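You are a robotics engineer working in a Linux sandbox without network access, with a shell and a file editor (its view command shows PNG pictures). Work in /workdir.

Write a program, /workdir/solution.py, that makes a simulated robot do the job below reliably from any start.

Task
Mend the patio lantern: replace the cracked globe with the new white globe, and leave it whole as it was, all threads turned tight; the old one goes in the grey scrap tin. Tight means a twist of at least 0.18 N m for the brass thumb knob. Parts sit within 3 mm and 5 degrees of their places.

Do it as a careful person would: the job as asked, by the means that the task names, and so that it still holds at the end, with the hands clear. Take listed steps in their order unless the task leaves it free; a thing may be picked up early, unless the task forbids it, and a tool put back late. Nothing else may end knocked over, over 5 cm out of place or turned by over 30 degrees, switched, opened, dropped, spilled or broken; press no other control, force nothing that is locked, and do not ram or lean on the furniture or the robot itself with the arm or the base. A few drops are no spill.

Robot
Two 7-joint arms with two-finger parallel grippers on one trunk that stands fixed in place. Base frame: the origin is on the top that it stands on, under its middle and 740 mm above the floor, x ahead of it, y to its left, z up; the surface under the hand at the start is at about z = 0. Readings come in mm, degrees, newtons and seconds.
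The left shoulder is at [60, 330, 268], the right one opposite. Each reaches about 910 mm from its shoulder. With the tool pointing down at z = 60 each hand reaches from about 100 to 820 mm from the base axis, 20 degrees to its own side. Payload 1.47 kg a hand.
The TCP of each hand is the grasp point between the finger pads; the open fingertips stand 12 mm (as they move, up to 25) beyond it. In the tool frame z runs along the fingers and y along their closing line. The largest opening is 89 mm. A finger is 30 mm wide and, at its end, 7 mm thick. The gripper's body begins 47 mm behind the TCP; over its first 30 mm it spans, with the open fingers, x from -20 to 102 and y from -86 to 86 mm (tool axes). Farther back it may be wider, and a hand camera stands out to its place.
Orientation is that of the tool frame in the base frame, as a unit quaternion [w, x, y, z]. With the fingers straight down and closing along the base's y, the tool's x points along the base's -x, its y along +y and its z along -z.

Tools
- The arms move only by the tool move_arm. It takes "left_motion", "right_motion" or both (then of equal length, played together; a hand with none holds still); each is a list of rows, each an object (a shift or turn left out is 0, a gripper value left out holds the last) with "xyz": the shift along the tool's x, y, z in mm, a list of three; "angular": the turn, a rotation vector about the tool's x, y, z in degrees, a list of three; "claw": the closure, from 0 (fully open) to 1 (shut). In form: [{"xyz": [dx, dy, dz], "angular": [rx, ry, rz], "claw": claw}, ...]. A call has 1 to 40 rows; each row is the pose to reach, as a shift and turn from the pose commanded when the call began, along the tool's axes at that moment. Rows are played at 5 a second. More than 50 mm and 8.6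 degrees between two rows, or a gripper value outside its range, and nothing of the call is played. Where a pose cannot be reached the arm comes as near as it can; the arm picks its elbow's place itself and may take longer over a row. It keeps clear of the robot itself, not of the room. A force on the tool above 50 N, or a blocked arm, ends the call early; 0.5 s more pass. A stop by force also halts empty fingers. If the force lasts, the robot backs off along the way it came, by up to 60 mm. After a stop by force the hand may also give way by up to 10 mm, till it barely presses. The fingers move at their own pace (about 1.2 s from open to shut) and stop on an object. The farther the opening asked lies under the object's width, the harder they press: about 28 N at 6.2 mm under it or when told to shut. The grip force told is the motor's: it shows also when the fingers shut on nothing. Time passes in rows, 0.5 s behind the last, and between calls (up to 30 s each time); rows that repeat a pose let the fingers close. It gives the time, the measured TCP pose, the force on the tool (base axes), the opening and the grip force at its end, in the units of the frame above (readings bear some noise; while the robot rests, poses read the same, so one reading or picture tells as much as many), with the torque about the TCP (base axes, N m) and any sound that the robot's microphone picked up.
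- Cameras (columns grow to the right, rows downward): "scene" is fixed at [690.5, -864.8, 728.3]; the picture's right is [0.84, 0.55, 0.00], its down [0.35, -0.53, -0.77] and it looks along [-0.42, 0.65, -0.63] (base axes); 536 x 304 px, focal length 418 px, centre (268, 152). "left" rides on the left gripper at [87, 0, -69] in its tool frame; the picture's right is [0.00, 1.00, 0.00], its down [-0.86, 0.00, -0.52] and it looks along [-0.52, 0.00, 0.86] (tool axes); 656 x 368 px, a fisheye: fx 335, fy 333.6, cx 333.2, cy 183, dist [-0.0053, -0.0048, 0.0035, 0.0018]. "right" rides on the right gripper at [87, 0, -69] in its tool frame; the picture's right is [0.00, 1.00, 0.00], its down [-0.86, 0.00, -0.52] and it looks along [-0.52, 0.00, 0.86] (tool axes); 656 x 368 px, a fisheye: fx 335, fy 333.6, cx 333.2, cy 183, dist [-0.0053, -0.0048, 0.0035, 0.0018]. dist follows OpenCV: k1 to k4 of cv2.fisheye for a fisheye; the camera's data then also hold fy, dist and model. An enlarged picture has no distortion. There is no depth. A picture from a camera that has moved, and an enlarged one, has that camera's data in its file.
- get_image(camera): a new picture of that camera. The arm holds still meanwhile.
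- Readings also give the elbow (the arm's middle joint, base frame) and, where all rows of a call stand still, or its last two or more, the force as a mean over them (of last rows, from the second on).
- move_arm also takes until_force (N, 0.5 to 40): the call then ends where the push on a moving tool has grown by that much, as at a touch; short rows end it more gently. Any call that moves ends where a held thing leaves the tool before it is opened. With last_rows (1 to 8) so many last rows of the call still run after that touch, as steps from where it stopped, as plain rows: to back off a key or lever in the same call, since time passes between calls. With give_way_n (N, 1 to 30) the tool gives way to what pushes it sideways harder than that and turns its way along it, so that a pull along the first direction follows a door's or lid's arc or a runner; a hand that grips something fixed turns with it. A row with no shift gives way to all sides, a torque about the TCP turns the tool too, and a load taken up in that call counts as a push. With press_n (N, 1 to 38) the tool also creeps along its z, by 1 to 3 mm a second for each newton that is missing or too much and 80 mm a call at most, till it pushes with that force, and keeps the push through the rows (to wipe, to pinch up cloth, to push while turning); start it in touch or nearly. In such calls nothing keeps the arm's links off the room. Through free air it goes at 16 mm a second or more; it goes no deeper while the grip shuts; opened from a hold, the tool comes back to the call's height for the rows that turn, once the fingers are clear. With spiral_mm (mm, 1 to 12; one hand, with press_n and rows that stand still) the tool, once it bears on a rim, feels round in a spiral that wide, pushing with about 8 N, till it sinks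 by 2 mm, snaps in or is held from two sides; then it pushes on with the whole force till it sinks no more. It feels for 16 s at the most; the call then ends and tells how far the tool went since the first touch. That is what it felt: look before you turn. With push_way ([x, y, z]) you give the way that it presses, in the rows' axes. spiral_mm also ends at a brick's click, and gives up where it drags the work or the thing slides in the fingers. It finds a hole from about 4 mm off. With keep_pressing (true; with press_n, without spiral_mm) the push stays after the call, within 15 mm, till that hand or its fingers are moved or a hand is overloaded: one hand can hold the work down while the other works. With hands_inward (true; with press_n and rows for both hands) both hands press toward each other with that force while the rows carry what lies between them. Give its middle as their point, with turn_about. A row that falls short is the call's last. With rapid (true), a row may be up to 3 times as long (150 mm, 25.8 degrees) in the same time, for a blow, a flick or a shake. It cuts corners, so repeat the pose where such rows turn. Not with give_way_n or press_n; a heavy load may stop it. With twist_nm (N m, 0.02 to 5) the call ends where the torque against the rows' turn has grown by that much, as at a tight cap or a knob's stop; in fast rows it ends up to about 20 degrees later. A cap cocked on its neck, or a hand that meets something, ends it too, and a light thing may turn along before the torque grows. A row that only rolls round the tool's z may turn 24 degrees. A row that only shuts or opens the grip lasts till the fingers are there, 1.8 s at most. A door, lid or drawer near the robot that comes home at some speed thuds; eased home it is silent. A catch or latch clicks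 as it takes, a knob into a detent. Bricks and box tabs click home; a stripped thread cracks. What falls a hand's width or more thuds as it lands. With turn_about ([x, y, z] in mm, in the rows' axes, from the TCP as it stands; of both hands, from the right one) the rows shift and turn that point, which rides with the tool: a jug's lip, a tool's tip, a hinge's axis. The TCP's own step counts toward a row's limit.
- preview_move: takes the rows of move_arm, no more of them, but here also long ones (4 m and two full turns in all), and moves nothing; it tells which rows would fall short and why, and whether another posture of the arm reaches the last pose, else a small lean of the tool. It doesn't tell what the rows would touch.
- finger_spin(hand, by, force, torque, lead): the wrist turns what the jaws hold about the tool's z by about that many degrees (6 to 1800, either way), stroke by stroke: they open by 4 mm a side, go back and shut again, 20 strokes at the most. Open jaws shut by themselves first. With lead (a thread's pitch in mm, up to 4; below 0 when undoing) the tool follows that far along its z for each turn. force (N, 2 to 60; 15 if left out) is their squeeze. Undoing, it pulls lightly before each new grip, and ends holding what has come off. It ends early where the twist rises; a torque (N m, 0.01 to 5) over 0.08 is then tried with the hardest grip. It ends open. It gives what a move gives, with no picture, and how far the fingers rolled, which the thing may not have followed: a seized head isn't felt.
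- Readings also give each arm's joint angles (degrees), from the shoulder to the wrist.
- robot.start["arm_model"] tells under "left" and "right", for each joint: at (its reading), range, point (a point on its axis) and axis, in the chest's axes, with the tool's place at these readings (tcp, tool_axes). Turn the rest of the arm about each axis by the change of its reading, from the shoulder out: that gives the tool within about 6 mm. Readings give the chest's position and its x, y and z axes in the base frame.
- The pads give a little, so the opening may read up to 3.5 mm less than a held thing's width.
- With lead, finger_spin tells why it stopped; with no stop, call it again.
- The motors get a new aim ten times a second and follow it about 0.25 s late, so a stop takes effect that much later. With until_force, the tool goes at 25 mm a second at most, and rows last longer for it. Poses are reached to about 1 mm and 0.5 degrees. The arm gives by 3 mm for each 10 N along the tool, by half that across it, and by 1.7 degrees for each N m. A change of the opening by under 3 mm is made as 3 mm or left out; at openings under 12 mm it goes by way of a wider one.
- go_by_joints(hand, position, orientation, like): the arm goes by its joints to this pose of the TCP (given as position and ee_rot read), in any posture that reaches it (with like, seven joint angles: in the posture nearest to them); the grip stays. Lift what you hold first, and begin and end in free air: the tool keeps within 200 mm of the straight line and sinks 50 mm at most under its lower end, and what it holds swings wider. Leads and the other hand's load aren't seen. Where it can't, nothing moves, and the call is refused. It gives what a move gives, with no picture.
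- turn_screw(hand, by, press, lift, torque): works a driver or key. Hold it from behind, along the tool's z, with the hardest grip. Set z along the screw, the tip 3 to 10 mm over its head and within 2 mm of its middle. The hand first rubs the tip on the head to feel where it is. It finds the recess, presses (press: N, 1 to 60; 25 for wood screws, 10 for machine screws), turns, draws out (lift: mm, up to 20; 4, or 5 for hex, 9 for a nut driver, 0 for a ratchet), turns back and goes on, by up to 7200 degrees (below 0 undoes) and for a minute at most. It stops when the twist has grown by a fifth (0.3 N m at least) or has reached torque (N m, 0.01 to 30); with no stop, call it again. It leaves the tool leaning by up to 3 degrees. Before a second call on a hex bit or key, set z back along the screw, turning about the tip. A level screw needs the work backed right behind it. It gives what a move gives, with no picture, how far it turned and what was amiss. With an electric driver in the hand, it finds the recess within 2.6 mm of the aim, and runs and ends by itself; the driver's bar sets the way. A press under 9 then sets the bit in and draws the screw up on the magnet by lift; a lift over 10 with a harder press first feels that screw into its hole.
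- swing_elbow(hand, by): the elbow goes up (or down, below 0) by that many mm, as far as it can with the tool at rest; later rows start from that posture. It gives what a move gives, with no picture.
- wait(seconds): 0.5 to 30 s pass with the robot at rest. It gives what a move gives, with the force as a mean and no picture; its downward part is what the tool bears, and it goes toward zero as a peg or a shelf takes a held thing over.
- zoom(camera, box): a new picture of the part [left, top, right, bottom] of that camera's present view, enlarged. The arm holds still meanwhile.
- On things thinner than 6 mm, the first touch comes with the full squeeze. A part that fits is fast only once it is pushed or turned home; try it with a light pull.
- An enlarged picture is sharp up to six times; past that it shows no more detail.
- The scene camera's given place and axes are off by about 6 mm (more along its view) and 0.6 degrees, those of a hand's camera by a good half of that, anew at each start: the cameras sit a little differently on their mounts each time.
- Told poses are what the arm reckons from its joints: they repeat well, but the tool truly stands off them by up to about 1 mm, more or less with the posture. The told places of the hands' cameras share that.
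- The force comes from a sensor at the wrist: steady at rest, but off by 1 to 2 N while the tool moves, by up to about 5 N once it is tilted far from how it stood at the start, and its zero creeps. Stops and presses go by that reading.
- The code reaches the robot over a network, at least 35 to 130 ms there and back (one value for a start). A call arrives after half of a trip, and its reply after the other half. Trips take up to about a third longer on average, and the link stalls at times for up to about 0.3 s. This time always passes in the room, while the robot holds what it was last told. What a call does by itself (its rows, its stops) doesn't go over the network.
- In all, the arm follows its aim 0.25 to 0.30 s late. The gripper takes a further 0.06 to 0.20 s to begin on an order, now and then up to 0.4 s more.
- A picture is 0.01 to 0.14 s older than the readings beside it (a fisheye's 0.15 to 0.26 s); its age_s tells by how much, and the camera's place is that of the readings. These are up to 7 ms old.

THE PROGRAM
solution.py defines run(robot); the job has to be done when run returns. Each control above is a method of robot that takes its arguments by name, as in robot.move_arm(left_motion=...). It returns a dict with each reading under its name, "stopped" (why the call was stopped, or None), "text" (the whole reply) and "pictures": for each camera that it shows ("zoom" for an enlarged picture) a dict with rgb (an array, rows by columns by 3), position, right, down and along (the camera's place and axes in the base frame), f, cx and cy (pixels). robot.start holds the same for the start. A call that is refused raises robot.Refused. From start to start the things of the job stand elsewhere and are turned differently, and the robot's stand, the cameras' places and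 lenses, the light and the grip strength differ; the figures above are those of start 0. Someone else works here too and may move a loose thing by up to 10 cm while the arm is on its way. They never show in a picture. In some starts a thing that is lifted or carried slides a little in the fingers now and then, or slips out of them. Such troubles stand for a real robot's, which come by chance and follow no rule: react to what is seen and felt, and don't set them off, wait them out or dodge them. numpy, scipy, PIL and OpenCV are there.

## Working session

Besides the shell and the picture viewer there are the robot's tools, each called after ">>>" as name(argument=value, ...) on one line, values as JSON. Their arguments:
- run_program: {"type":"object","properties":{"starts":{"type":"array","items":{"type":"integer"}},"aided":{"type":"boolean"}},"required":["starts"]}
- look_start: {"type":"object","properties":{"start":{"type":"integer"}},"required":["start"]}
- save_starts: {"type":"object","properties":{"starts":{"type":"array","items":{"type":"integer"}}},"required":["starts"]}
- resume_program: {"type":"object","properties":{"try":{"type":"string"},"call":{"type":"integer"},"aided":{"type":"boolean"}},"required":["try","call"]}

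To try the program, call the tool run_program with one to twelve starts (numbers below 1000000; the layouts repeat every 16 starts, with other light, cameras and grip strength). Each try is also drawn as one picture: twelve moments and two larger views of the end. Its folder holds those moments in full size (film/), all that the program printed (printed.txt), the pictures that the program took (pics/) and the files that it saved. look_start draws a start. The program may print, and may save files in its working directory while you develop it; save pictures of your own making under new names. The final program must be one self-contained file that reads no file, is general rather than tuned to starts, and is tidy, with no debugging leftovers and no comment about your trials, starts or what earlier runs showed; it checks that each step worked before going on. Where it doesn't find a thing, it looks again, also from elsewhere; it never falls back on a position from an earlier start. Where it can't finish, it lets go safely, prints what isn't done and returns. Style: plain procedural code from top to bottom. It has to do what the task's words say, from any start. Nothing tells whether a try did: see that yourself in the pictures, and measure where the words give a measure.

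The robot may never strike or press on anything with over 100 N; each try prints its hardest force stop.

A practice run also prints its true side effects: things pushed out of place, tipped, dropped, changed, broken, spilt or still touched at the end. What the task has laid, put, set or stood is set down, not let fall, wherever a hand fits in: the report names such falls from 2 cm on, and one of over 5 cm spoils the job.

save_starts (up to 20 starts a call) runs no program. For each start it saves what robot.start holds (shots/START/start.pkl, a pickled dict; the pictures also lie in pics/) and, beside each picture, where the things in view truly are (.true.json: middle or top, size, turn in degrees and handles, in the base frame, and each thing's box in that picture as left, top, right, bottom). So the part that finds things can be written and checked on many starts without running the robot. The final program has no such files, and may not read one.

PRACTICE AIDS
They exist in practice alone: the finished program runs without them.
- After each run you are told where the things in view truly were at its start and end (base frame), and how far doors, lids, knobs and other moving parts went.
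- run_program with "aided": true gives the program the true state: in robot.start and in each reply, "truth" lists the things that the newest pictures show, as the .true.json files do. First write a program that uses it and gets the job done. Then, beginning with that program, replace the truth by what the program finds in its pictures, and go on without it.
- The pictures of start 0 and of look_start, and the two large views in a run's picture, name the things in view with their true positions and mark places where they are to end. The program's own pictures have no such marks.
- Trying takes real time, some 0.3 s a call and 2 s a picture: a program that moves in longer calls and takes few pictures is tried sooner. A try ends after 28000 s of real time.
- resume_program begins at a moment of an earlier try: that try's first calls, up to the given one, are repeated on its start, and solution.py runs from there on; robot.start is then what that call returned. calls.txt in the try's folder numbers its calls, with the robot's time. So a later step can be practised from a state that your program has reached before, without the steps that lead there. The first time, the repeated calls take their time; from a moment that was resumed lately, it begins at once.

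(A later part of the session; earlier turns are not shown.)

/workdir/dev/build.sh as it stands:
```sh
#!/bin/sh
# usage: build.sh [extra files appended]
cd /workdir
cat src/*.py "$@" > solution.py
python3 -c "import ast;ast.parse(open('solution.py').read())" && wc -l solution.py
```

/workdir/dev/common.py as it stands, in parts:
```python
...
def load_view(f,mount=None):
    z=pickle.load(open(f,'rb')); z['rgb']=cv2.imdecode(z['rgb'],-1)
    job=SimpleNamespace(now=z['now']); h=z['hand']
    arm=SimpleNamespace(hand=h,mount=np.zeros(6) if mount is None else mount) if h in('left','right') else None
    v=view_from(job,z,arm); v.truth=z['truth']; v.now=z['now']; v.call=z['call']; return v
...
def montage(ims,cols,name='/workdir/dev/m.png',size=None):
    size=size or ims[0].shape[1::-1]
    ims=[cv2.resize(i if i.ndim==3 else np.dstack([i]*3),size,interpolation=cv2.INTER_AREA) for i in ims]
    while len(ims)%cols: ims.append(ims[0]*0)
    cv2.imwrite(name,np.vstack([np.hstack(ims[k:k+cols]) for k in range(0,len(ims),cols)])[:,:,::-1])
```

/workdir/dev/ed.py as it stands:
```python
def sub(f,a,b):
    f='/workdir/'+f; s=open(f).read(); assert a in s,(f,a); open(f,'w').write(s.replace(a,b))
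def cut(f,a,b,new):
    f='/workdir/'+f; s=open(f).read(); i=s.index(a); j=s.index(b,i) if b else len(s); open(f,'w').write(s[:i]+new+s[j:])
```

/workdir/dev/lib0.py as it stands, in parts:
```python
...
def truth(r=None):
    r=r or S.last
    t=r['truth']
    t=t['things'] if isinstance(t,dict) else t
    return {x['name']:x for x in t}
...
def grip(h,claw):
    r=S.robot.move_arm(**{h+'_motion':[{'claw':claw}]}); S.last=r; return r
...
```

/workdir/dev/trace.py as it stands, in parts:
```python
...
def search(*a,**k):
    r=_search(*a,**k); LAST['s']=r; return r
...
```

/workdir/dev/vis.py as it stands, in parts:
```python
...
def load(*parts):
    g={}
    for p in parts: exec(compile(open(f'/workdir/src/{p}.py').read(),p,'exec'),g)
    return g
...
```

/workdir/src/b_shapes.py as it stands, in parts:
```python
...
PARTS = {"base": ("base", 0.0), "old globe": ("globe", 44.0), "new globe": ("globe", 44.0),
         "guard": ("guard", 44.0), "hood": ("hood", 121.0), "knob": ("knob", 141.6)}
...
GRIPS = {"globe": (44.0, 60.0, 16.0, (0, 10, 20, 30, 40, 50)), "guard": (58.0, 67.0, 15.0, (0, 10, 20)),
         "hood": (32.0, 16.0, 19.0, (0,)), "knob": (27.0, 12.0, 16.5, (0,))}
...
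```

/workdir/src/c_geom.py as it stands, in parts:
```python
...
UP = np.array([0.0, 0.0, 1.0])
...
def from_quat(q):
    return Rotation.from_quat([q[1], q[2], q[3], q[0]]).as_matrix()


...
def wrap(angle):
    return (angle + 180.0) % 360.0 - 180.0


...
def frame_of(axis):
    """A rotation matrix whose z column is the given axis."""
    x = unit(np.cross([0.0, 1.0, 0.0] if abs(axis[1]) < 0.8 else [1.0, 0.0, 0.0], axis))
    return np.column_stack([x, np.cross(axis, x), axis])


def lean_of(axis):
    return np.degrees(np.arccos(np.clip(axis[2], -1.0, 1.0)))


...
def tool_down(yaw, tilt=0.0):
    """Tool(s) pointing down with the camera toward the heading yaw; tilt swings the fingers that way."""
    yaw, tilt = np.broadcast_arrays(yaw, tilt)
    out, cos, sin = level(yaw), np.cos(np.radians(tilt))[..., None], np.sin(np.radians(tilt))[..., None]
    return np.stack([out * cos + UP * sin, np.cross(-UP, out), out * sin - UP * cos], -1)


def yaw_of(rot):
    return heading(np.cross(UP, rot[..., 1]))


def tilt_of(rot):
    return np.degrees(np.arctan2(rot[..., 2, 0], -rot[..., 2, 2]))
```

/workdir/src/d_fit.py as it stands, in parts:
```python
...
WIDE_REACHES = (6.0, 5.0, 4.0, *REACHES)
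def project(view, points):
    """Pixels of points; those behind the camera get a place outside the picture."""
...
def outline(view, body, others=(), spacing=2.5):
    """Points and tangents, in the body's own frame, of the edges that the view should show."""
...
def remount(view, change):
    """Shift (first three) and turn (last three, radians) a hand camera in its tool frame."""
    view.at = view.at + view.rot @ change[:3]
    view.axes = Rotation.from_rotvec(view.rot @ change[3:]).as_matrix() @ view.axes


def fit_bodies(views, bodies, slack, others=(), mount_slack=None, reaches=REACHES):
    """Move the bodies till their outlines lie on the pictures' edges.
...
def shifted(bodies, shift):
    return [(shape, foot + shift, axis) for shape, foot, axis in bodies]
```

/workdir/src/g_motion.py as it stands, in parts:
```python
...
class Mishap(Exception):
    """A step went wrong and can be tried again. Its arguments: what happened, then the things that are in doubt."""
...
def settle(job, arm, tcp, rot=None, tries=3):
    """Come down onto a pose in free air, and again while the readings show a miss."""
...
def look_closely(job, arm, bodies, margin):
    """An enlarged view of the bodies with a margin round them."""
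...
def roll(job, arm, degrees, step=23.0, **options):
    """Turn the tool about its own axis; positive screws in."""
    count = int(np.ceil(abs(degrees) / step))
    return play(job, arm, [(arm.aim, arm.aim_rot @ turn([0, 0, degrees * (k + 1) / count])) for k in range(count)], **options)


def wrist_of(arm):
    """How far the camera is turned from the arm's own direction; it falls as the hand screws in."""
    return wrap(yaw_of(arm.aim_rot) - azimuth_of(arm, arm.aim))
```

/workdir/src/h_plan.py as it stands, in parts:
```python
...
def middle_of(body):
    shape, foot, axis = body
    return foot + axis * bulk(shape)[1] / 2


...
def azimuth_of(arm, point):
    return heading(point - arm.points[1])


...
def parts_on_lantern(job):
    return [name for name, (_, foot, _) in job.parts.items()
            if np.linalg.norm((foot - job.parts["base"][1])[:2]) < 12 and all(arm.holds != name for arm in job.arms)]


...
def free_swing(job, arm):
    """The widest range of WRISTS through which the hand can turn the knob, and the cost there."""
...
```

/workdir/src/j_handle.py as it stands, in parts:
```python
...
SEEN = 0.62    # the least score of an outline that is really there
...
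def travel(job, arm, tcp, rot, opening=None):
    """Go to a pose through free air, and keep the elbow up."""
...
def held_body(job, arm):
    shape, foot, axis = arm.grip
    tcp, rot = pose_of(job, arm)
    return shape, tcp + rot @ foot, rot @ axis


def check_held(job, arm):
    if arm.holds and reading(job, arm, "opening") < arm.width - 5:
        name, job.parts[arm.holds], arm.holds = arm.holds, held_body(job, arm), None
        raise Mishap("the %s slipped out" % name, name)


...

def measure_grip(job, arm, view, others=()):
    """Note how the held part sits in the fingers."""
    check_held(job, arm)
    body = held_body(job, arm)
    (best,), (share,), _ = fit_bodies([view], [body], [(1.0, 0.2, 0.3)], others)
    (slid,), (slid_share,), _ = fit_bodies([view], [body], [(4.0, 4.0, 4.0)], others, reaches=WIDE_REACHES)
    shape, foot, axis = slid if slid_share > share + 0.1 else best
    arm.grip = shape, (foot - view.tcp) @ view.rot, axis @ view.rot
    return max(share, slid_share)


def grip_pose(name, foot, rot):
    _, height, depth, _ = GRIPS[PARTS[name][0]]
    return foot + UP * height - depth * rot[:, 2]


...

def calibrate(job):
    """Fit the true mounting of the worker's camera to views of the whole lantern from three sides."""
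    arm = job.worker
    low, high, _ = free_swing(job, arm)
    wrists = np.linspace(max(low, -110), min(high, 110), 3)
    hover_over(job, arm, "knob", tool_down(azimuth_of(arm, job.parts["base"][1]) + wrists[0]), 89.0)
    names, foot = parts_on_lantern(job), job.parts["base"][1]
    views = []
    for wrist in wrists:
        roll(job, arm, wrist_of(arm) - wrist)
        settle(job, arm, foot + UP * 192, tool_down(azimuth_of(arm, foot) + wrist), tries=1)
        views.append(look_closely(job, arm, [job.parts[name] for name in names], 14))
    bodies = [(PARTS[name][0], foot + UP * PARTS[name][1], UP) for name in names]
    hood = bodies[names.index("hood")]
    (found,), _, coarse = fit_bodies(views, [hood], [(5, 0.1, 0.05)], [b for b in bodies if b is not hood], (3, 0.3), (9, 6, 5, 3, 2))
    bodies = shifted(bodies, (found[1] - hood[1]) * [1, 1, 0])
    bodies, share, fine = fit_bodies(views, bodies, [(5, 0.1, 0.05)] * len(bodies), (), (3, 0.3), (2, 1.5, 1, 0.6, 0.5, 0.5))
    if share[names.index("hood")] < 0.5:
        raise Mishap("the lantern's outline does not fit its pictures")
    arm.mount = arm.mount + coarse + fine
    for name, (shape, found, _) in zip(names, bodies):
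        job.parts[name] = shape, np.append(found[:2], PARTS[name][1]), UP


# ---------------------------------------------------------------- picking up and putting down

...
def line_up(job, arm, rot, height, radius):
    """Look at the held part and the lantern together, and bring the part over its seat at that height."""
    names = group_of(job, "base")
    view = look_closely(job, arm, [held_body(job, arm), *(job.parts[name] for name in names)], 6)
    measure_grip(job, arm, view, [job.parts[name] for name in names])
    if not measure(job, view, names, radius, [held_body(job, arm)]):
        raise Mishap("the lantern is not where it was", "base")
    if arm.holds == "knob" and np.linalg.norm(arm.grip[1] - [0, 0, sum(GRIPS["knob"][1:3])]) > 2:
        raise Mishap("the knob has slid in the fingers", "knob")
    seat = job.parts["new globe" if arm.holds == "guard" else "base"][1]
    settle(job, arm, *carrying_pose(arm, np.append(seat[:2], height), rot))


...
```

```bash
cd /workdir && head -12 runs/025_start210/log.txt | cut -c1-200; sed -n '/#235/,/#400/p' runs/025_start216/log.txt | grep -v '!!' | cut -c1-170 | head -50; cat > /tmp/a.py <<'E'
exec(open('/workdir/dev/common.py').read())
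d='runs/025_start210/'
V=[load_view(d+'v%03d_zoom.pkl'%k) for k in (7,8,9)]
foot=np.array([473.,282,0]); names=['base','old globe','guard','hood','knob']
bodies=[(PARTS[n][0],foot+UP*PARTS[n][1],UP) for n in names]
hood=bodies[3]
(found,),sh,coarse=fit_bodies(V,[hood],[(5,.1,.05)],[b for b in bodies if b is not hood],(3,.3),(9,6,5,3,2)); print(found[1],sh,coarse[:3],np.degrees(coarse[3:]))
bodies=shifted(bodies,(found[1]-hood[1])*[1,1,0])
bodies,share,fine=fit_bodies(V,bodies,[(5,.1,.05)]*5,(),(3,.3),(2,1.5,1,.6,.5,.5)); print(share*100,fine[:3],np.degrees(fine[3:]),[b[1] for b in bodies])
ims=[]
for v in V:
    im=v.rgb.copy()
    for b in bodies:
        p,_=outline(v,b,[o for o in bodies if o is not b],3.0)
        for u in project(v,b[1]+p@frame_of(b[2]).T): cv2.circle(im,(int(round(u[0])),int(round(u[1]))),1,(255,0,0),-1)
    ims.append(im)
print(V[0].rgb.shape)
montage(ims,3,size=(560,560))
E
python3 /tmp/a.py
```

```text
#15 t22 survey  DONE
#17 t30 measure True s0.90 [5.0 -1.0] base err[4.0 3.0 0.0] knob err[3.6 3.4 0.1]
#26 t39 calibrate RAISED Mishap("the lantern's outline does not fit its pictures")
trying again: the lantern's outline does not fit its pictures
#31 t52 measure True s0.91 [0.5 0.5] base err[4.0 2.8 0.0] knob err[3.4 3.3 0.1]
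#40 t61 calibrate RAISED Mishap("the lantern's outline does not fit its pictures")
trying again: the lantern's outline does not fit its pictures
#45 t74 measure True s0.93 [0.5 0.5] base err[4.2 3.0 0.0] knob err[3.5 3.5 0.1]
#54 t83 calibrate RAISED Mishap("the lantern's outline does not fit its pictures")
trying again: the lantern's outline does not fit its pictures
#59 t96 measure True s0.92 [0.5 0.5] base err[4.1 2.9 0.0] knob err[3.5 3.6 0.1]
#68 t104 calibrate RAISED Mishap("the lantern's outline does not fit its pictures")
#235 t365 measure False s0.13 [-10.0 5.0] knob err[-68.1 -31.9 -0.5]
#235 t365 hover_over RAISED Mishap('the knob is not where it was', 'knob')
trying again: the knob is not where it was
#243 t382 go_by_joints off [-0.3 -0.0 -0.4] like [2.5] drift 25
   guesses 0.91[219.9 -26.9] 0.52[198.9 -155.9] 0.49[66.9 0.1]
#250 t399 find_part True sh1.05 [-0.0 0.0 1.0] knob err[1.5 -0.9 -0.3] tilt 0.0/0
#250 t399 find_again knob DONE
#252 t410 measure True s0.97 [0.5 0.5] knob err[1.8 -0.4 -0.3]
#255 t415 grasp knob p[222.0 -27.4 29.5] F[0.0 -0.1 0.2] T0.01 w0 op26.8
#258 t424 go_by_joints off [0.4 0.1 -0.0] like [0.9] drift 24
#259 t424 measure_grip share 0.99 grip[-2.4 0.1 31.3] knob err[2.4 0.0 -1.5] tilt 1.5/0
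#259 t424 measure True s0.93 [0.5 0.5] base err[1.2 0.1 0.0] hood err[1.0 -0.1 0.5]
#259 t424 stack RAISED Mishap('the knob has slid in the fingers', 'knob')
trying again: the knob has slid in the fingers
#262 t430 measure_grip share 0.99 grip[-2.3 0.0 31.3] knob err[1.5 -1.2 -2.0] tilt 0.1/2
#265 t435 lower knob -1.4/0.0 p[174.4 -59.3 30.0] F[0.0 0.0 0.8] T0.00 w60 op26.8
#268 t437 measure True s0.96 [-0.5 1.0] knob err[0.8 0.2 -0.5]
#268 t437 put_down True tilt 2 w60
#270 t441 measure True s0.98 [0.5 -1.0] knob err[1.2 -0.4 -0.5]
#273 t445 settle [0.2 -0.6 -0.1]
#274 t446 grasp knob p[175.4 -59.9 28.5] F[0.0 0.1 0.1] T0.00 w0 op26.5
#277 t454 measure_grip share 0.96 grip[-1.7 -0.3 30.6] knob err[2.3 0.3 -2.3] tilt 1.8/0
#277 t454 measure True s0.90 [0.5 -1.0] base err[1.3 -0.4 0.0] hood err[0.9 -0.5 0.5]
#277 t454 stack RAISED Mishap('the knob has slid in the fingers', 'knob')
trying again: the knob has slid in the fingers
#280 t460 measure_grip share 0.98 grip[-2.2 0.3 30.5] knob err[2.0 -0.7 -2.3] tilt 0.1/2
#283 t465 lower knob -2.0/0.0 p[175.4 -58.9 28.6] F[0.1 0.1 0.8] T0.00 w60 op26.5
#286 t468 measure True s0.95 [-0.5 1.0] knob err[0.6 -0.4 -0.5]
#286 t468 put_down True tilt 2 w60
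#288 t471 measure True s0.97 [0.5 0.5] knob err[0.6 -0.3 -0.5]
#292 t477 grasp knob p[175.9 -58.0 28.4] F[0.1 -0.1 0.1] T0.00 w-0 op26.8
#295 t485 measure_grip share 0.98 grip[-2.4 0.3 30.2] knob err[2.4 -0.2 -2.0] tilt 1.7/0
#295 t485 measure True s0.94 [0.5 0.5] base err[1.4 0.2 0.0] hood err[1.2 0.0 0.5]
#295 t485 stack RAISED Mishap('the knob has slid in the fingers', 'knob')
trying again: the knob has slid in the fingers
#298 t491 measure_grip share 0.99 grip[-2.5 0.6 30.2] knob err[2.1 -1.4 -1.5] tilt 0.3/1
#301 t496 lower knob -1.5/0.0 p[174.3 -58.8 28.8] F[-0.1 -0.3 0.6] T0.01 w60 op26.8
#304 t499 measure True s0.94 [-0.5 1.0] knob err[0.4 0.3 -0.5]
#304 t499 put_down True tilt 1 w60
#306 t502 measure True s0.98 [0.5 0.5] knob err[1.1 0.8 -0.5]
#309 t506 grasp knob p[175.0 -58.3 28.3] F[0.0 0.2 0.0] T0.00 w-0 op26.8
#312 t515 measure_grip share 0.98 grip[-3.1 0.1 30.1] knob err[2.4 0.5 -2.2] tilt 1.6/0
#312 t515 measure True s0.92 [0.5 0.5] base err[1.6 0.2 0.0] hood err[1.4 -0.0 0.5]
#312 t515 stack RAISED Mishap('the knob has slid in the fingers', 'knob')
trying again: the knob has slid in the fingers
#315 t520 measure_grip share 0.97 grip[-2.9 0.2 30.2] knob err[2.0 -0.6 -1.8] tilt 0.3/1
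#318 t526 lower knob -1.6/0.0 p[175.1 -58.5 28.6] F[-0.2 -0.3 0.5] T-0.01 w60 op26.8
#321 t528 measure True s0.96 [-0.5 1.0] knob err[0.9 0.0 -0.5]
#321 t528 put_down True tilt 1 w60
#323 t531 measure True s0.97 [0.5 0.5] knob err[1.0 -0.1 -0.5]
[472.7 282.7 121. ] [0.8] [2.5 1.6 1.2] [-0.3  0.3 -0. ]
[83.3  0.  87.3 89.6 98.1] [-0.  -0.2 -0. ] [-0.1 -0.  -0. ] [array([472.5, 282.8,   0. ]), array([472.7, 282.7,  44. ]), array([472.7, 282.8,  44. ]), array([472.7, 282.8, 121.2]), array([472.8, 282.8, 141.4])]
(656, 656, 3)
```

View /workdir/dev/m.png

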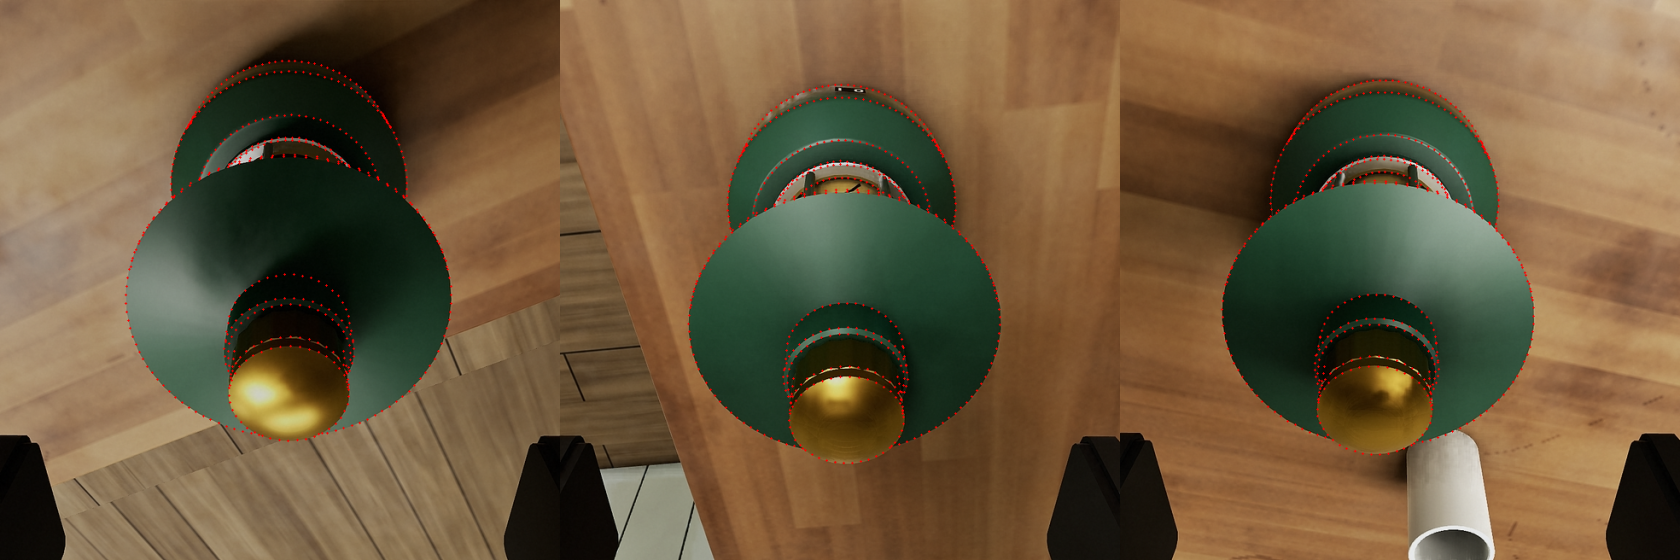

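```bash
cd /workdir && grep -h 'calibrate\|measure_grip' runs/025_start216/log.txt | head -12 | cut -c1-150; for d in runs/025_* runs/021_*; do echo $d $(grep -h 'calibrate [lr]' $d/log.txt | cut -d' ' -f4-14) '|' $(grep -h 'measure_grip.*knob' $d/log.txt | sed -E 's/.*grip(\[[^]]*\]).*err(\[[^]]*\]).*/\1e\2/' | head -2); done
```

```text
#29 t40 calibrate right [-0.4 -1.6 -10.5] [-0.0 -0.2 0.0] base err[0.7 -0.3 0.0] tilt 0.0/0
#129 t185 measure_grip share 0.98 grip[-1.8 -0.0 29.7] knob err[0.8 -1.0 -1.5] tilt 1.6/0
#144 t208 measure_grip share 0.90 grip[0.3 0.3 34.8] hood err[0.9 -0.1 -0.2] tilt 0.9/1
#160 t240 measure_grip share 0.83 grip[-23.1 0.1 78.7] guard err[0.3 0.1 -0.6] tilt 0.2/0
#176 t269 measure_grip share 0.99 grip[-19.7 0.7 72.0] old globe err[1.2 -1.0 -0.4] tilt 0.6/0
#191 t292 measure_grip share 0.92 grip[-20.5 -0.1 72.7] new globe err[0.5 0.7 0.3] tilt 0.1/0
#193 t294 measure_grip share 0.89 grip[-20.2 -0.0 72.4] new globe err[0.7 -0.1 1.3] tilt 0.1/0
#208 t320 measure_grip share 0.81 grip[-22.9 -0.3 78.5] guard err[0.1 -0.3 -0.4] tilt 0.2/0
#211 t323 measure_grip share 0.84 grip[-22.5 -0.6 78.4] guard err[0.9 0.3 -0.5] tilt 0.1/1
#227 t353 measure_grip share 0.93 grip[-0.7 0.6 34.5] hood err[1.4 -0.3 0.6] tilt 0.5/0
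#259 t424 measure_grip share 0.99 grip[-2.4 0.1 31.3] knob err[2.4 0.0 -1.5] tilt 1.5/0
#262 t430 measure_grip share 0.99 grip[-2.3 0.0 31.3] knob err[1.5 -1.2 -2.0] tilt 0.1/2
runs/025_start208 right [1.3 0.6 -1.4] [0.0 -0.0 0.1] base err[-0.7 -0.2 0.0] | [-0.1 0.1 29.0]e[0.3 -0.1 -0.3] [-0.0 0.3 29.0]e[0.2 0.1 -0.2]
runs/025_start209 right [-0.6 2.1 -3.1] [-0.1 0.4 0.3] base err[0.6 -0.4 0.0] | [-1.1 0.5 28.7]e[0.5 -0.6 -0.8] [0.8 0.3 29.0]e[0.4 -0.5 0.2]
runs/025_start210 |
runs/025_start211 left [-3.8 -2.2 -2.1] [-0.2 0.1 -0.1] base err[-0.4 2.0 0.0] | [-2.5 -0.5 29.1]e[-2.1 0.7 -0.9] [-0.8 -0.6 29.9]e[-1.3 0.5 -1.8]
runs/025_start212 right [0.2 0.1 -1.9] [0.0 -0.1 -0.3] base err[-0.5 -0.2 0.0] | [0.4 0.1 29.0]e[0.7 -1.0 -0.2] [-0.5 0.3 28.7]e[0.8 -0.5 -0.1]
runs/025_start213 right [0.7 0.6 -5.0] [0.1 -0.1 -0.5] base err[-0.6 -0.2 0.0] | [-1.8 0.1 30.7]e[1.1 -1.5 -1.7] [-1.5 0.2 29.0]e[0.7 -0.8 -1.5]
runs/025_start214 left [2.8 0.3 -0.7] [-0.1 0.3 -0.1] base err[-0.7 -0.2 0.0] | [-2.8 -0.3 29.8]e[-2.5 0.6 -1.6] [-1.3 0.0 29.7]e[0.6 -1.3 -1.6]
runs/025_start215 left [-2.0 2.6 -1.0] [-0.0 0.4 0.4] base err[-0.5 0.0 0.0] | [-0.9 0.2 28.1]e[-0.8 -1.2 -0.6] [-0.6 -0.2 28.6]e[0.5 -0.8 -0.6]
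runs/025_start216 right [-0.4 -1.6 -10.5] [-0.0 -0.2 0.0] base err[0.7 -0.3 0.0] | [-1.8 -0.0 29.7]e[0.8 -1.0 -1.5] [-2.4 0.1 31.3]e[2.4 0.0 -1.5]
runs/025_start217 right [1.9 -2.3 -4.9] [-0.1 0.1 0.3] base err[-1.3 0.3 0.0] | [-1.2 -0.1 29.1]e[-0.7 -0.4 -0.1] [-0.3 0.3 27.8]e[-0.5 0.6 -0.5]
runs/025_start218 right [3.9 -0.6 -7.2] [0.4 0.0 -0.3] base err[0.8 0.2 0.0] | [-1.0 0.4 30.1]e[1.0 -1.7 -1.2] [-0.4 0.5 28.3]e[0.4 -0.6 0.2]
runs/025_start219 right [-2.3 -1.2 2.7] [-0.1 -0.2 -0.6] base err[0.1 -0.3 0.0] | [-1.6 -0.3 28.8]e[0.6 -0.3 -0.2] [0.9 -0.3 28.6]e[0.7 -0.4 -0.5]
runs/021_start1 right [-0.9 -1.6 -4.9] [0.2 0.2 -0.3] base err[0.1 0.6 0.0] | [0.3 -0.2 28.5]e[0.6 0.0 0.1] [-0.5 0.6 28.1]e[0.2 0.8 -0.5]
runs/021_start11 right [3.8 2.4 -4.8] [0.3 0.1 -0.1] base err[0.9 -0.8 0.0] | [-3.4 -1.1 30.9]e[2.5 -0.3 -1.9] [-3.4 0.6 30.8]e[-1.5 -1.9 -2.2]
runs/021_start12 right [2.5 2.7 -5.6] [0.0 -0.2 0.2] base err[-0.3 0.9 0.0] | [-1.1 -0.3 28.8]e[-0.2 -0.3 -0.6] [-0.4 0.6 28.4]e[0.1 0.2 -0.3]
runs/021_start13 right [-1.0 -0.9 -1.9] [-0.1 0.3 -0.1] base err[0.2 -0.2 0.0] | [-0.1 0.3 28.6]e[-0.1 -0.8 0.2]
runs/021_start14 left [-1.3 -1.5 -0.5] [0.2 0.2 -0.4] base err[0.6 1.3 0.0] | [0.3 -0.5 29.2]e[0.6 1.1 -0.4] [-2.0 0.0 30.5]e[0.9 -0.9 -2.1]
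runs/021_start15 right [-1.9 -2.5 -1.9] [0.0 -0.4 -0.0] base err[1.1 -1.2 0.0] | [-2.7 0.6 29.3]e[-0.5 -1.7 -1.5]
runs/021_start2 left [-2.7 1.9 1.8] [-0.0 0.0 -0.2] base err[1.2 -0.5 0.0] | [-2.1 -0.6 29.5]e[0.1 0.7 -1.7] [-0.2 0.5 29.0]e[0.7 -0.4 -0.0]
runs/021_start4 right [-3.2 4.3 4.9] [0.1 0.4 0.1] base err[-1.5 0.2 0.0] | [-0.1 -0.5 29.2]e[-1.2 -0.5 0.2] [-0.4 0.0 29.8]e[0.7 0.2 -0.7]
runs/021_start5 right [-0.2 -2.5 -2.7] [0.3 0.2 0.2] base err[0.3 -0.7 0.0] | [-0.6 0.5 29.0]e[-0.0 -1.0 -0.4] [-1.0 0.1 28.8]e[0.5 -0.1 0.1]
runs/021_start6 left [-3.5 -1.3 -3.4] [-0.3 0.3 0.4] base err[0.3 -0.6 0.0] | [0.0 0.2 28.7]e[-0.0 -0.4 -0.1] [-0.5 0.7 28.5]e[1.2 0.5 -0.7]
runs/021_start8 right [-1.9 -0.4 -3.0] [0.2 0.1 0.1] base err[0.0 0.5 0.0] | [-0.1 0.3 28.2]e[0.3 -0.7 -0.4]
runs/021_start9 right [0.7 -1.4 -4.5] [0.1 0.2 0.0] base err[-0.6 -0.0 0.0] | [-3.0 0.0 29.8]e[-1.3 -1.5 -1.7] [0.0 -0.6 28.1]e[0.2 -0.6 -0.7]
```

```bash
cd /workdir && cat > /tmp/a.py <<'E'
exec(open('/workdir/dev/common.py').read())
import re
TN={'new globe':'new white globe','old globe':'cracked globe','guard':'wire guard','hood':'lantern hood','knob':'brass thumb knob'}
for d in sorted(glob.glob('runs/019_*')+glob.glob('runs/021_*')+glob.glob('runs/025_*')):
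    log=pickle.load(open(d+'/calls.pkl','rb')); L=open(d+'/log.txt').read()
    for m in re.finditer(r'#(\d+) t\d+ grasp ([a-z ]+) p',L):
        k,name=int(m[1]),m[2]; seq=[]
        r0=log[k-1]['r']; hand='left' if 'left_motion' in log[k-1]['args'] else 'right'; w=r0[hand+'_opening']
        for j in range(k-1,len(log)):
            r=log[j]['r']
            if hand+'_opening' not in r: continue
            if abs(r[hand+'_opening']-w)>3: break
            t=r.get('truth'); t={x['name']:x for x in (t['things'] if isinstance(t,dict) else t or [])}.get(TN[name])
            if t: seq.append((j+1,(np.array(t['centre'])-r[hand+'_position'])@from_quat(r[hand+'_ee_rot']),t.get('tilt'),tilt_of(from_quat(r[hand+'_ee_rot']))))
        if len(seq)>1:
            dv=np.array([s[1]-seq[0][1] for s in seq]); i=np.linalg.norm(dv,axis=1).argmax()
            if np.linalg.norm(dv[i])>2.2: print(d[5:],name,k,'->',seq[i][0],dv[i],'tilt',seq[i][2],'tool %.0f'%seq[i][3],len(seq))
E
python3 /tmp/a.py
```

```text
019_start0 knob 31 -> 39 [ 1.4 -0.9 -2.9] tilt 0 tool -0 14
019_start0 knob 361 -> 373 [ 3.3 -0.4 -2.7] tilt 0 tool -0 21
019_start3 knob 30 -> 37 [ 1.3  0.8 -2.6] tilt 0 tool -0 14
019_start3 knob 379 -> 396 [ 4.7 -0.4 -2.4] tilt 0 tool 0 21
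019_start7 knob 33 -> 39 [ 0.6  0.2 -2.7] tilt 0 tool -0 14
019_start7 hood 250 -> 257 [1.2 0.4 5.4] tilt 0 tool -1 8
019_start7 knob 385 -> 396 [ 5.7 -0.2 -2.1] tilt 0 tool -1 21
021_start1 knob 32 -> 48 [ 2.9 -1.3 -3. ] tilt 0 tool 0 19
021_start12 knob 31 -> 45 [ 3.6  0.7 -2.8] tilt 0 tool -0 18
021_start12 knob 331 -> 338 [ 0.7 -0.7 -3.5] tilt 0 tool -1 14
021_start12 knob 363 -> 384 [-0.4 -0.8 -3.6] tilt 0 tool 0 27
021_start13 knob 31 -> 45 [ 1.8 -0.4 -2.2] tilt 1 tool -0 17
021_start14 knob 30 -> 39 [ 2.2  1.3 -1.4] tilt 0 tool 0 17
021_start14 knob 354 -> 363 [ 3.5 -0.1 -2.5] tilt 0 tool -1 15
021_start14 knob 376 -> 383 [-0.   0.5 -2.9] tilt 0 tool -0 8
021_start15 knob 34 -> 52 [ 3.7 -0.6 -0.8] tilt 0 tool -0 19
021_start2 knob 123 -> 131 [-2.  -1.6  0.4] tilt 1 tool 1 9
021_start2 knob 353 -> 373 [ 0.6 -1.5 -1.7] tilt 0 tool 1 27
021_start4 knob 30 -> 41 [ 2.2  0.2 -2.7] tilt 0 tool -0 18
021_start5 knob 33 -> 42 [ 3.1  0.6 -2.3] tilt 0 tool -0 19
021_start6 knob 34 -> 41 [ 2.4  0.1 -2.3] tilt 0 tool -0 18
021_start6 knob 361 -> 371 [ 4.1  0.8 -2.8] tilt 0 tool -0 16
021_start6 knob 399 -> 421 [-1.   0.2 -3.9] tilt 0 tool 0 29
021_start8 knob 33 -> 42 [ 3.3  0.2 -1.8] tilt 0 tool -1 18
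021_start9 knob 32 -> 41 [ 1.4  0.5 -2.5] tilt 0 tool -0 16
021_start9 knob 342 -> 353 [ 1.8 -0.4 -2.7] tilt 0 tool -0 16
021_start9 knob 377 -> 395 [ 0.4  0.1 -3. ] tilt 0 tool -0 24
025_start208 knob 33 -> 42 [ 0.2 -0.6 -2.9] tilt 0 tool 0 15
025_start208 knob 342 -> 356 [ 2.5  0.1 -2.5] tilt 0 tool -0 15
025_start209 knob 30 -> 46 [ 4.  -0.  -2.2] tilt 0 tool -0 17
025_start209 knob 345 -> 349 [ 0.2 -0.6 -2.1] tilt 0 tool -0 5
025_start209 knob 355 -> 370 [ 2.1 -0.5 -2.4] tilt 0 tool -0 16
025_start211 knob 31 -> 40 [ 2.1 -0.  -3.3] tilt 0 tool 0 16
025_start211 knob 122 -> 132 [1.4 1.9 0.8] tilt 1 tool 1 11
025_start211 knob 242 -> 257 [-1.6 -2.3 -0. ] tilt 0 tool 0 16
025_start211 knob 320 -> 324 [ 1.1 -1.9 -0.2] tilt 0 tool 0 8
025_start211 knob 346 -> 354 [ 1.6  0.4 -3.4] tilt 0 tool -0 15
025_start212 knob 30 -> 47 [ 6.5  0.2 -2.2] tilt 0 tool 0 20
025_start212 knob 366 -> 376 [ 1.9 -0.3 -3.1] tilt 0 tool -1 16
025_start213 knob 32 -> 41 [ 3.4  0.8 -1.7] tilt 0 tool -0 19
025_start213 guard 195 -> 205 [ 0.  -0.6  6.2] tilt 1 tool -1 14
025_start213 knob 343 -> 353 [ 2.4  0.1 -3.1] tilt 0 tool -0 15
025_start214 knob 33 -> 40 [ 2.3 -0.  -2. ] tilt 0 tool -1 15
025_start214 knob 340 -> 353 [ 3.  -0.2 -2.7] tilt 0 tool -0 15
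025_start215 knob 338 -> 342 [-0.2 -0.  -2.4] tilt 0 tool -0 5
025_start215 knob 348 -> 355 [ 0.6 -0.6 -2.9] tilt 0 tool -1 14
025_start216 knob 34 -> 50 [ 2.2 -1.2 -1.6] tilt 0 tool 0 18
025_start216 knob 462 -> 466 [-0.4 -0.4 -2.4] tilt 0 tool -0 5
025_start216 knob 473 -> 480 [ 3.7 -0.1 -2.8] tilt 0 tool -0 14
025_start217 knob 30 -> 40 [ 2.1  0.4 -1.9] tilt 0 tool 0 18
025_start217 knob 337 -> 344 [-0.8  0.3 -2.2] tilt 0 tool 0 8
025_start217 knob 352 -> 359 [ 0.1  1.1 -2.9] tilt 0 tool -1 16
025_start218 knob 31 -> 50 [ 7.  -0.6 -2. ] tilt 0 tool -0 20
025_start218 knob 361 -> 371 [ 0.6 -0.2 -2.7] tilt 0 tool -0 16
025_start219 knob 30 -> 38 [ 0.6 -0.7 -2. ] tilt 0 tool 0 16
025_start219 knob 363 -> 376 [ 0.7 -0.7 -3.1] tilt 0 tool -0 15
```

```bash
cd /workdir && cat > /tmp/e7.py <<'E'
exec(open('/workdir/dev/ed.py').read())
cut('src/j_handle.py','def measure_grip','def grip_pose','''def measure_grip(job, arm, view, others=()):
    """Note how the held part sits in the fingers. Unless it has clearly slid, its height tells how far off it is."""
    check_held(job, arm)
    body = held_body(job, arm)
    (best,), (share,), _ = fit_bodies([view], [body], [(1.0, 0.2, 0.3)], others)
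    (slid,), (slid_share,), _ = fit_bodies([view], [body], [(4.0, 4.0, 4.0)], others, reaches=WIDE_REACHES)
    if slid_share > share + 0.1:
        ray, moved = slid[1] - view.at, slid[1] - body[1]
        aside = moved - ray * moved[2] / ray[2]
        best = slid if np.linalg.norm(aside) > 2.5 else shifted([body], aside)[0]
    arm.grip = body[0], (best[1] - view.tcp) @ view.rot, best[2] @ view.rot
    return max(share, slid_share)


''')
cut('src/j_handle.py','def calibrate','# ---------------------------------------------------------------- picking','''def fit_mount(views, bodies):
    """From upright views of the whole lantern at several yaws: its bodies, and the change of the camera's mounting."""
    sights = [([search([view], shifted(bodies, UP * rise), 26, 2.0) for view in views], rise) for rise in range(-15, 16, 3)]
    found, rise = max(sights, key=lambda sight: sum(score for _, score in sight[0]))
    if min(score for _, score in found) < SEEN:
        raise Mishap("the lantern is not where it was", "base")
    # The lantern seems shifted by its own offset, and against that of the camera, which turns with the hand.
    terms = np.vstack([np.hstack([np.eye(2), -view.rot[:2, :2]]) for view in views])
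    seems = np.concatenate([shift[:2] for shift, _ in found])
    x, y, *offset = np.linalg.solve(terms.T @ terms + np.diag([0, 0, 0.02, 0.02]), terms.T @ seems)
    rough = np.array([*offset, rise, 0, 0, 0])
    for view in views:
        remount(view, rough)
    bodies, share, fine = fit_bodies(views, shifted(bodies, [x, y, 0]), [(5, 0.1, 0.05)] * len(bodies), (), (3, 0.3))
    if share[-2:].min() < 0.5:
        raise Mishap("the lantern's outline does not fit its pictures")
    return bodies, rough + fine


def calibrate(job):
    """Find the lantern exactly, and with it how the worker's camera truly sits."""
    arm, names, foot = job.worker, parts_on_lantern(job), job.parts["base"][1]
    bodies = [(PARTS[name][0], foot + UP * PARTS[name][1], UP) for name in names]
    low, high, _ = free_swing(job, arm)
    wrists = np.linspace(max(low, -110), min(high, 110), 3)
    travel(job, arm, foot + UP * 196, tool_down(azimuth_of(arm, foot) + wrists[0]), 89.0)
    views = []
    for wrist in wrists:
        roll(job, arm, wrist_of(arm) - wrist)
        settle(job, arm, foot + UP * 192, tool_down(azimuth_of(arm, foot) + wrist), tries=1)
        views.append(look_closely(job, arm, bodies, 20))
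    bodies, change = fit_mount(views, bodies)
    arm.mount = arm.mount + change
    for name, (shape, found, _) in zip(names, bodies):
        job.parts[name] = shape, np.append(found[:2], PARTS[name][1]), UP


''')
sub('src/j_handle.py','''sum(GRIPS["knob"][1:3])]) > 2:''','''sum(GRIPS["knob"][1:3])]) > 2.5:''')
E
python3 /tmp/e7.py; cat > dev/c1.py <<'E'
exec(open('/workdir/dev/common.py').read())
import re
from multiprocessing import Pool
def one(d):
    rng=np.random.default_rng(len(d)+int(d.split('start')[1]))
    F=sorted(glob.glob(d+'/v*_zoom.pkl'))[:6]; Z=[load_view(f) for f in F]
    i=[k for k,v in enumerate(Z) if abs(v.tcp[2]-192)<1.6 and v.opening>80]
    i=[k for k in i if k+1 in i and k+2 in i][0]
    if abs(wrap(yaw_of(Z[i].rot)-yaw_of(Z[i+1].rot)))<5: i+=1
    t=np.array(Z[i].truth['lantern base']['centre'])*[1,1,0]; out=[]
    for trial in range(4):
        e=np.zeros(6) if trial==0 else np.array([*rng.normal(0,[3,3,4]),*np.radians(rng.normal(0,.3,3))])
        V=[load_view(f,e) for f in F[i:i+3]]
        foot=t+rng.normal(0,4,3)*[1,1,0]; bodies=[(PARTS[n][0],foot+UP*PARTS[n][1],UP) for n in ('base','old globe','guard','hood','knob')]
        t0=time.time()
        try:
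            b,c=fit_mount(V,bodies); m=c+e
            if trial==0: m0=m; out.append('%s %s e%s'%(m[:3],np.degrees(m[3:]),(b[3][1]-t)[:2])); b0=b
            else: out.append('d%.1f/%.1f'%(np.linalg.norm((m-m0)[:3]),np.linalg.norm(b[3][1]-b0[3][1])))
        except Mishap as x: out.append('FAIL '+x.args[0][4:22]+str(e[:3]))
    return d[5:]+' '+' '.join(out)+' %.1fs'%(time.time()-t0)
if __name__=='__main__':
    for s in Pool(4).map(one,sorted(sum((glob.glob('runs/%s_*'%r) for r in sys.argv[1:]),[]))): print(s)
E
nproc; OMP_NUM_THREADS=1 python3 dev/c1.py 021 025
```

```text
2multiprocessing.pool.RemoteTraceback: 
"""
Traceback (most recent call last):
  File "/workdir/dev/c1.py", line 8, in one
    i=[k for k in i if k+1 in i and k+2 in i][0]
      ~~~~~~~~~~~~~~~~~~~~~~~~~~~~~~~~~~~~~~~^^^
IndexError: list index out of range
"""

The above exception was the direct cause of the following exception:

Traceback (most recent call last):
  File "/workdir/dev/c1.py", line 23, in <module>
    for s in Pool(4).map(one,sorted(sum((glob.glob('runs/%s_*'%r) for r in sys.argv[1:]),[]))): print(s)
             ~~~~~~~~~~~^^^^^^^^^^^^^^^^^^^^^^^^^^^^^^^^^^^^^^^^^^^^^^^^^^^^^^^^^^^^^^^^^^^^^^
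IndexError: list index out of range
```

```bash
cd /workdir && python3 - <<'E'
exec(open('/workdir/dev/ed.py').read())
cut('dev/c1.py',"    i=[k for k,v","    t=np.array","    i=[k for k in range(4) if np.ptp([v.tcp for v in Z[k:k+3]],axis=0).max()<2.5 and abs(wrap(yaw_of(Z[k].rot)-yaw_of(Z[k+1].rot)))>5][0]\n")
sub('dev/c1.py','Pool(4)','Pool(2)')
E
OMP_NUM_THREADS=1 python3 dev/c1.py 021 025 2>&1 | tail -30
```

```text
multiprocessing.pool.RemoteTraceback: 
"""
Traceback (most recent call last):
  File "/workdir/dev/c1.py", line 7, in one
    i=[k for k in range(4) if np.ptp([v.tcp for v in Z[k:k+3]],axis=0).max()<2.5 and abs(wrap(yaw_of(Z[k].rot)-yaw_of(Z[k+1].rot)))>5][0]
      ~~~~~~~~~~~~~~~~~~~~~~~~~~~~~~~~~~~~~~~~~~~~~~~~~~~~~~~~~~~~~~~~~~~~~~~~~~~~~~~~~~~~~~~~~~~~~~~~~~~~~~~~~~~~~~~~~~~~~~~~~~~~~~~~^^^
IndexError: list index out of range
"""

The above exception was the direct cause of the following exception:

Traceback (most recent call last):
  File "/workdir/dev/c1.py", line 21, in <module>
    for s in Pool(2).map(one,sorted(sum((glob.glob('runs/%s_*'%r) for r in sys.argv[1:]),[]))): print(s)
             ~~~~~~~~~~~^^^^^^^^^^^^^^^^^^^^^^^^^^^^^^^^^^^^^^^^^^^^^^^^^^^^^^^^^^^^^^^^^^^^^^
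IndexError: list index out of range
```

```bash
cd /workdir && python3 - <<'E'
exec(open('/workdir/dev/ed.py').read())
cut('dev/c1.py',"    i=[k for k in","    t=np.array","    c=int(re.search(r'#(\\d+) t\\d+ calibrate',open(d+'/log.txt').read())[1]); i=max(k for k in range(6) if Z[k].call<=c)-2\n    if len({round(yaw_of(v.rot)/10) for v in Z[i:i+3]})<3 or np.ptp([v.tcp for v in Z[i:i+3]],axis=0).max()>2.5: print(d,[(v.tcp,round(yaw_of(v.rot))) for v in Z[i:i+3]])\n")
E
OMP_NUM_THREADS=1 python3 dev/c1.py 021 025 2>&1 | tail -40
```

```text
021_start1 [-0.9 -1.7 -5. ] [ 0.1  0.2 -0.2] e[0.3 0.2] d0.6/0.2 d0.1/0.1 d0.4/0.0 5.3s
021_start11 [ 3.9  2.4 -4.8] [ 0.2  0.1 -0.1] e[ 1.1 -0.5] d0.7/0.1 d0.3/0.0 d1.1/0.1 5.6s
021_start12 [ 2.5  2.7 -5.6] [ 0.  -0.2  0.2] e[-0.3  0.8] d0.2/0.0 d0.1/0.0 d0.6/0.0 5.1s
021_start13 [-0.9 -0.8 -1.9] [-0.1  0.3 -0.1] e[ 0.1 -0.3] d0.2/0.0 d0.3/0.0 d0.6/0.0 5.6s
021_start14 [-1.3 -1.6 -0.5] [ 0.2  0.2 -0.4] e[0.6 1.3] d0.1/0.0 d0.8/0.0 d0.2/0.1 5.4s
021_start15 [-2.2 -2.8 -2.1] [-0.1 -0.3 -0.1] e[ 0.9 -1.2] d0.7/0.1 d0.5/0.1 d0.5/0.0 5.1s
021_start2 [-2.7  2.   1.8] [-0.   0.  -0.2] e[ 1.  -0.5] d0.3/0.0 d0.1/0.0 d1.0/0.0 5.5s
021_start4 [-3.2  4.4  4.9] [0.1 0.4 0.1] e[-1.3  0.2] d0.3/0.0 d0.4/0.1 d0.7/0.0 5.4s
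021_start5 [-0.2 -2.6 -2.7] [0.3 0.2 0.2] e[ 0.2 -0.6] d0.5/0.0 d0.1/0.0 d0.5/0.1 5.2s
021_start6 [-3.4 -1.3 -3.3] [-0.3  0.3  0.3] e[ 0.1 -0.7] d0.1/0.0 d0.8/0.0 d0.3/0.1 5.3s
021_start8 [-1.9 -0.5 -3. ] [0.2 0.1 0.1] e[0.  0.4] d0.4/0.0 d0.2/0.0 d0.5/0.0 5.4s
021_start9 [ 0.8 -1.4 -4.4] [0.1 0.1 0. ] e[-0.6 -0.1] d0.5/0.1 d0.1/0.1 d0.9/0.1 5.4s
025_start208 [ 1.3  0.7 -1.4] [-0.  -0.   0.2] e[-0.7 -0.2] d1.0/0.2 d1.1/0.0 d0.1/0.0 5.6s
025_start209 [-0.6  2.2 -3.2] [-0.2  0.4  0.3] e[ 0.6 -0.5] d0.3/0.0 d0.2/0.1 d0.6/0.1 5.4s
025_start210 [2.6 1.6 1.2] [-0.3  0.2  0. ] e[-0.3  0.8] d0.1/0.1 d0.3/0.1 d0.2/0.0 5.2s
025_start211 [-3.9 -2.2 -2.2] [-0.2  0.1 -0.2] e[-0.4  1.8] d0.7/0.0 d0.3/0.1 d0.2/0.0 5.5s
025_start212 [ 0.2  0.2 -1.7] [ 0.  -0.2 -0.3] e[-0.3 -0. ] d0.1/0.1 d0.9/0.1 d0.3/0.1 5.5s
025_start213 [ 0.7  0.6 -5. ] [ 0.1 -0.1 -0.5] e[-0.6 -0.1] d0.5/0.1 d0.3/0.0 d0.2/0.0 5.1s
025_start214 [ 2.8  0.3 -0.8] [-0.1  0.3 -0.1] e[-0.7 -0.3] d0.4/0.1 d0.8/0.1 d0.8/0.1 5.3s
025_start215 [-1.9  2.7 -0.8] [-0.   0.3  0.4] e[-0.5 -0.2] d0.4/0.1 d0.4/0.1 d0.2/0.1 4.8s
025_start216 [ -1.3  -1.5 -11.2] [0.  0.2 0. ] e[0.6 0. ] d1.0/0.0 d0.1/0.0 d0.5/0.0 4.9s
025_start217 [ 1.7 -2.3 -5.2] [-0.   0.2  0.2] e[-1.2  0.2] d0.4/0.0 d0.4/0.0 d0.5/0.1 5.2s
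025_start218 [ 4.  -0.8 -7.3] [ 0.4  0.  -0.4] e[0.7 0.1] d0.6/0.1 d0.3/0.0 d1.2/0.1 4.9s
025_start219 [-2.3 -1.3  2.7] [-0.1 -0.2 -0.6] e[ 0.1 -0.1] d0.1/0.0 d0.3/0.1 d0.8/0.0 4.8s
```

```bash
cd /workdir && cat > dev/c2.py <<'E'
exec(open('/workdir/dev/common.py').read())
import re
for d in sorted(sum((glob.glob('runs/%s_*'%r) for r in sys.argv[1:]),[])):
    L=open(d+'/log.txt').read(); m=re.search(r'calibrate \w+ \[(.*?)\] \[(.*?)\]',L)
    if not m: continue
    mount=np.array([*map(float,m[1].split()),*np.radians([*map(float,m[2].split())])])
    F={pickle.load(open(f,'rb'))['call']:f for f in glob.glob(d+'/v*_zoom.pkl')}; out=[]
    for m in list(re.finditer(r'#(\d+) t\d+ measure_grip .* knob err',L))[:3]:
        v=load_view(F[int(m[1])],mount); job=SimpleNamespace(now=v.now)
        arm=SimpleNamespace(hand=v.hand,holds='knob',width=27,grip=('knob',np.array([0,0,28.5]),np.array([0,0,-1.])))
        s=measure_grip(job,arm,v); out.append('%.2f%s%.1f e%s'%(s,arm.grip[1],lean_of(-arm.grip[2]),(middle_of(held_body(job,arm))-v.truth['brass thumb knob']['centre'])@v.rot))
    print(d[5:],*out)
E
python3 dev/c2.py 021 025
```

```text
021_start1 0.95[ 0.1 -0.3 28.6]0.2 e[0.2 0.4 0. ] 0.92[-1.1  0.6 28.6]0.1 e[-0.3  0.7  1. ]
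021_start11 0.94[-1.3 -1.  28.5]0.0 e[-0.5 -1.3 -0.5] 0.95[-1.2  0.8 28.4]0.0 e[-0.4  1.3 -0.2] 1.00[ 0.4 -0.7 28.5]0.0 e[-0.5 -1.3 -0.7]
021_start12 0.96[-0.9 -0.3 28.6]0.1 e[-0.1 -0.   0.4] 1.00[-0.5  0.6 28.6]0.1 e[-0.1  0.2  0.4]
021_start13 0.89[-0.1  0.3 28.6]0.3 e[-0.6  0.4 -0.2]
021_start14 0.99[ 0.5 -0.5 28.5]0.0 e[ 0.4 -1.2 -0.3] 0.90[-0.2  0.1 28.5]0.0 e[0.4 0.4 0.1] 0.98[-0.5 -0.2 28.6]0.3 e[-0.1 -0.4  0.4]
021_start15 0.93[-1.9  0.6 28.5]0.0 e[-0.7  1.3  0.7]
021_start2 0.87[-1.  -0.6 28.6]0.2 e[ 0.3 -0.4  0.8] 0.86[ 0.1  0.4 28.7]0.0 e[-0.6  0.2 -0.3]
021_start4 0.94[ 0.3 -0.5 28.5]0.0 e[-0.8 -0.7 -0.9] 0.97[ 0.8 -0.  28.8]0.2 e[ 0.5  0.5 -0.3]
021_start5 0.88[-0.7  0.5 28.5]0.0 e[-1.2  0.2 -0.1] 0.97[-0.7  0.1 28.5]0.5 e[-0.2  0.3 -0.4]
021_start6 0.90[ 0.   0.1 28.7]0.1 e[0.3 0.  0.1] 0.91[-2.2 -0.4 28.5]0.0 e[-1.8  0.1  0.7]
021_start8 0.93[-0.5  0.4 28.5]0.4 e[-0.7  0.7  0.7]
021_start9 0.85[-1.7  0.  28.5]0.0 e[-0.9  0.2  0.4] 0.86[-0.3 -0.6 28.5]0.3 e[-0.8 -0.3  1.1]
025_start208 0.89[-0.   0.  28.5]0.0 e[ 0.   0.3 -0.2] 0.94[ 0.3  0.2 28.7]0.1 e[ 0.3  0.2 -0.1]
025_start209 0.86[-1.1  0.3 28.6]0.1 e[-0.7  0.2  0.7] 0.92[ 0.9  0.  28.8]0.2 e[-0.5 -0.4 -0.4]
025_start211 0.90[-2.  -0.5 28.5]0.0 e[-1.3 -1.7  0.3] 0.94[ 0.3 -0.7 28.5]0.0 e[ 0.7 -1.4  0.4]
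025_start212 0.94[ 0.7  0.2 28.8]0.0 e[-0.9  0.4 -0. ] 0.92[-0.5  0.3 28.7]0.1 e[-0.9 -0.1  0.1]
025_start213 0.99[ 0.5  0.2 28.8]0.0 e[ 0.1 -0.1 -0.2] 0.99[-0.9  0.3 28.3]0.7 e[-0.5 -0.1  0.8]
025_start214 0.95[-1.6 -0.2 28.5]0.0 e[-1.6  0.1  0.3] 0.91[ 0.2  0.1 28.6]0.3 e[-0.1  0.2  0.5]
025_start215 0.95[-1.1 -0.  28.4]0.5 e[-1.7  0.   0.9] 0.88[-0.6 -0.4 28.7]0.1 e[-0.9 -0.2  0.7]
025_start216 0.99[-0.6 -0.  28.5]0.3 e[-0.3  0.2  0.3] 0.99[-0.2  0.  28.5]0.0 e[-0.5 -0.4 -1.3] 0.99[-0.2  0.  28.5]0.0 e[-0.   0.4 -0.9]
025_start217 0.84[-0.8 -0.  28.5]0.0 e[ 0.1 -0.7 -0.6] 0.87[-0.8  0.4 28.4]0.4 e[0.3 0.2 1.1]
025_start218 0.88[ 0.3  0.3 28.5]0.0 e[-0.9  0.4 -0.4] 0.87[-0.8  0.5 28.5]0.2 e[-1.1 -0.3  0. ]
025_start219 0.94[-1.9 -0.4 28.5]0.0 e[-1.  -0.1 -0.1] 0.97[ 0.6 -0.3 28.7]0.1 e[-0.7 -0.6  0.6]
```

```bash
cd /workdir && grep -c 'slipped out' runs/019_*/log.txt runs/021_*/log.txt | tr '\n' ' '; dev/build.sh dev/trace.py dev/wrap.py
```

```text
runs/019_start0/log.txt:0 runs/019_start3/log.txt:0 runs/019_start7/log.txt:0 runs/021_start1/log.txt:2 runs/021_start11/log.txt:4 runs/021_start12/log.txt:0 runs/021_start13/log.txt:4 runs/021_start14/log.txt:0 runs/021_start15/log.txt:2 runs/021_start2/log.txt:2 runs/021_start4/log.txt:0 runs/021_start5/log.txt:0 runs/021_start6/log.txt:0 runs/021_start8/log.txt:2 runs/021_start9/log.txt:0 1873 solution.py
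```

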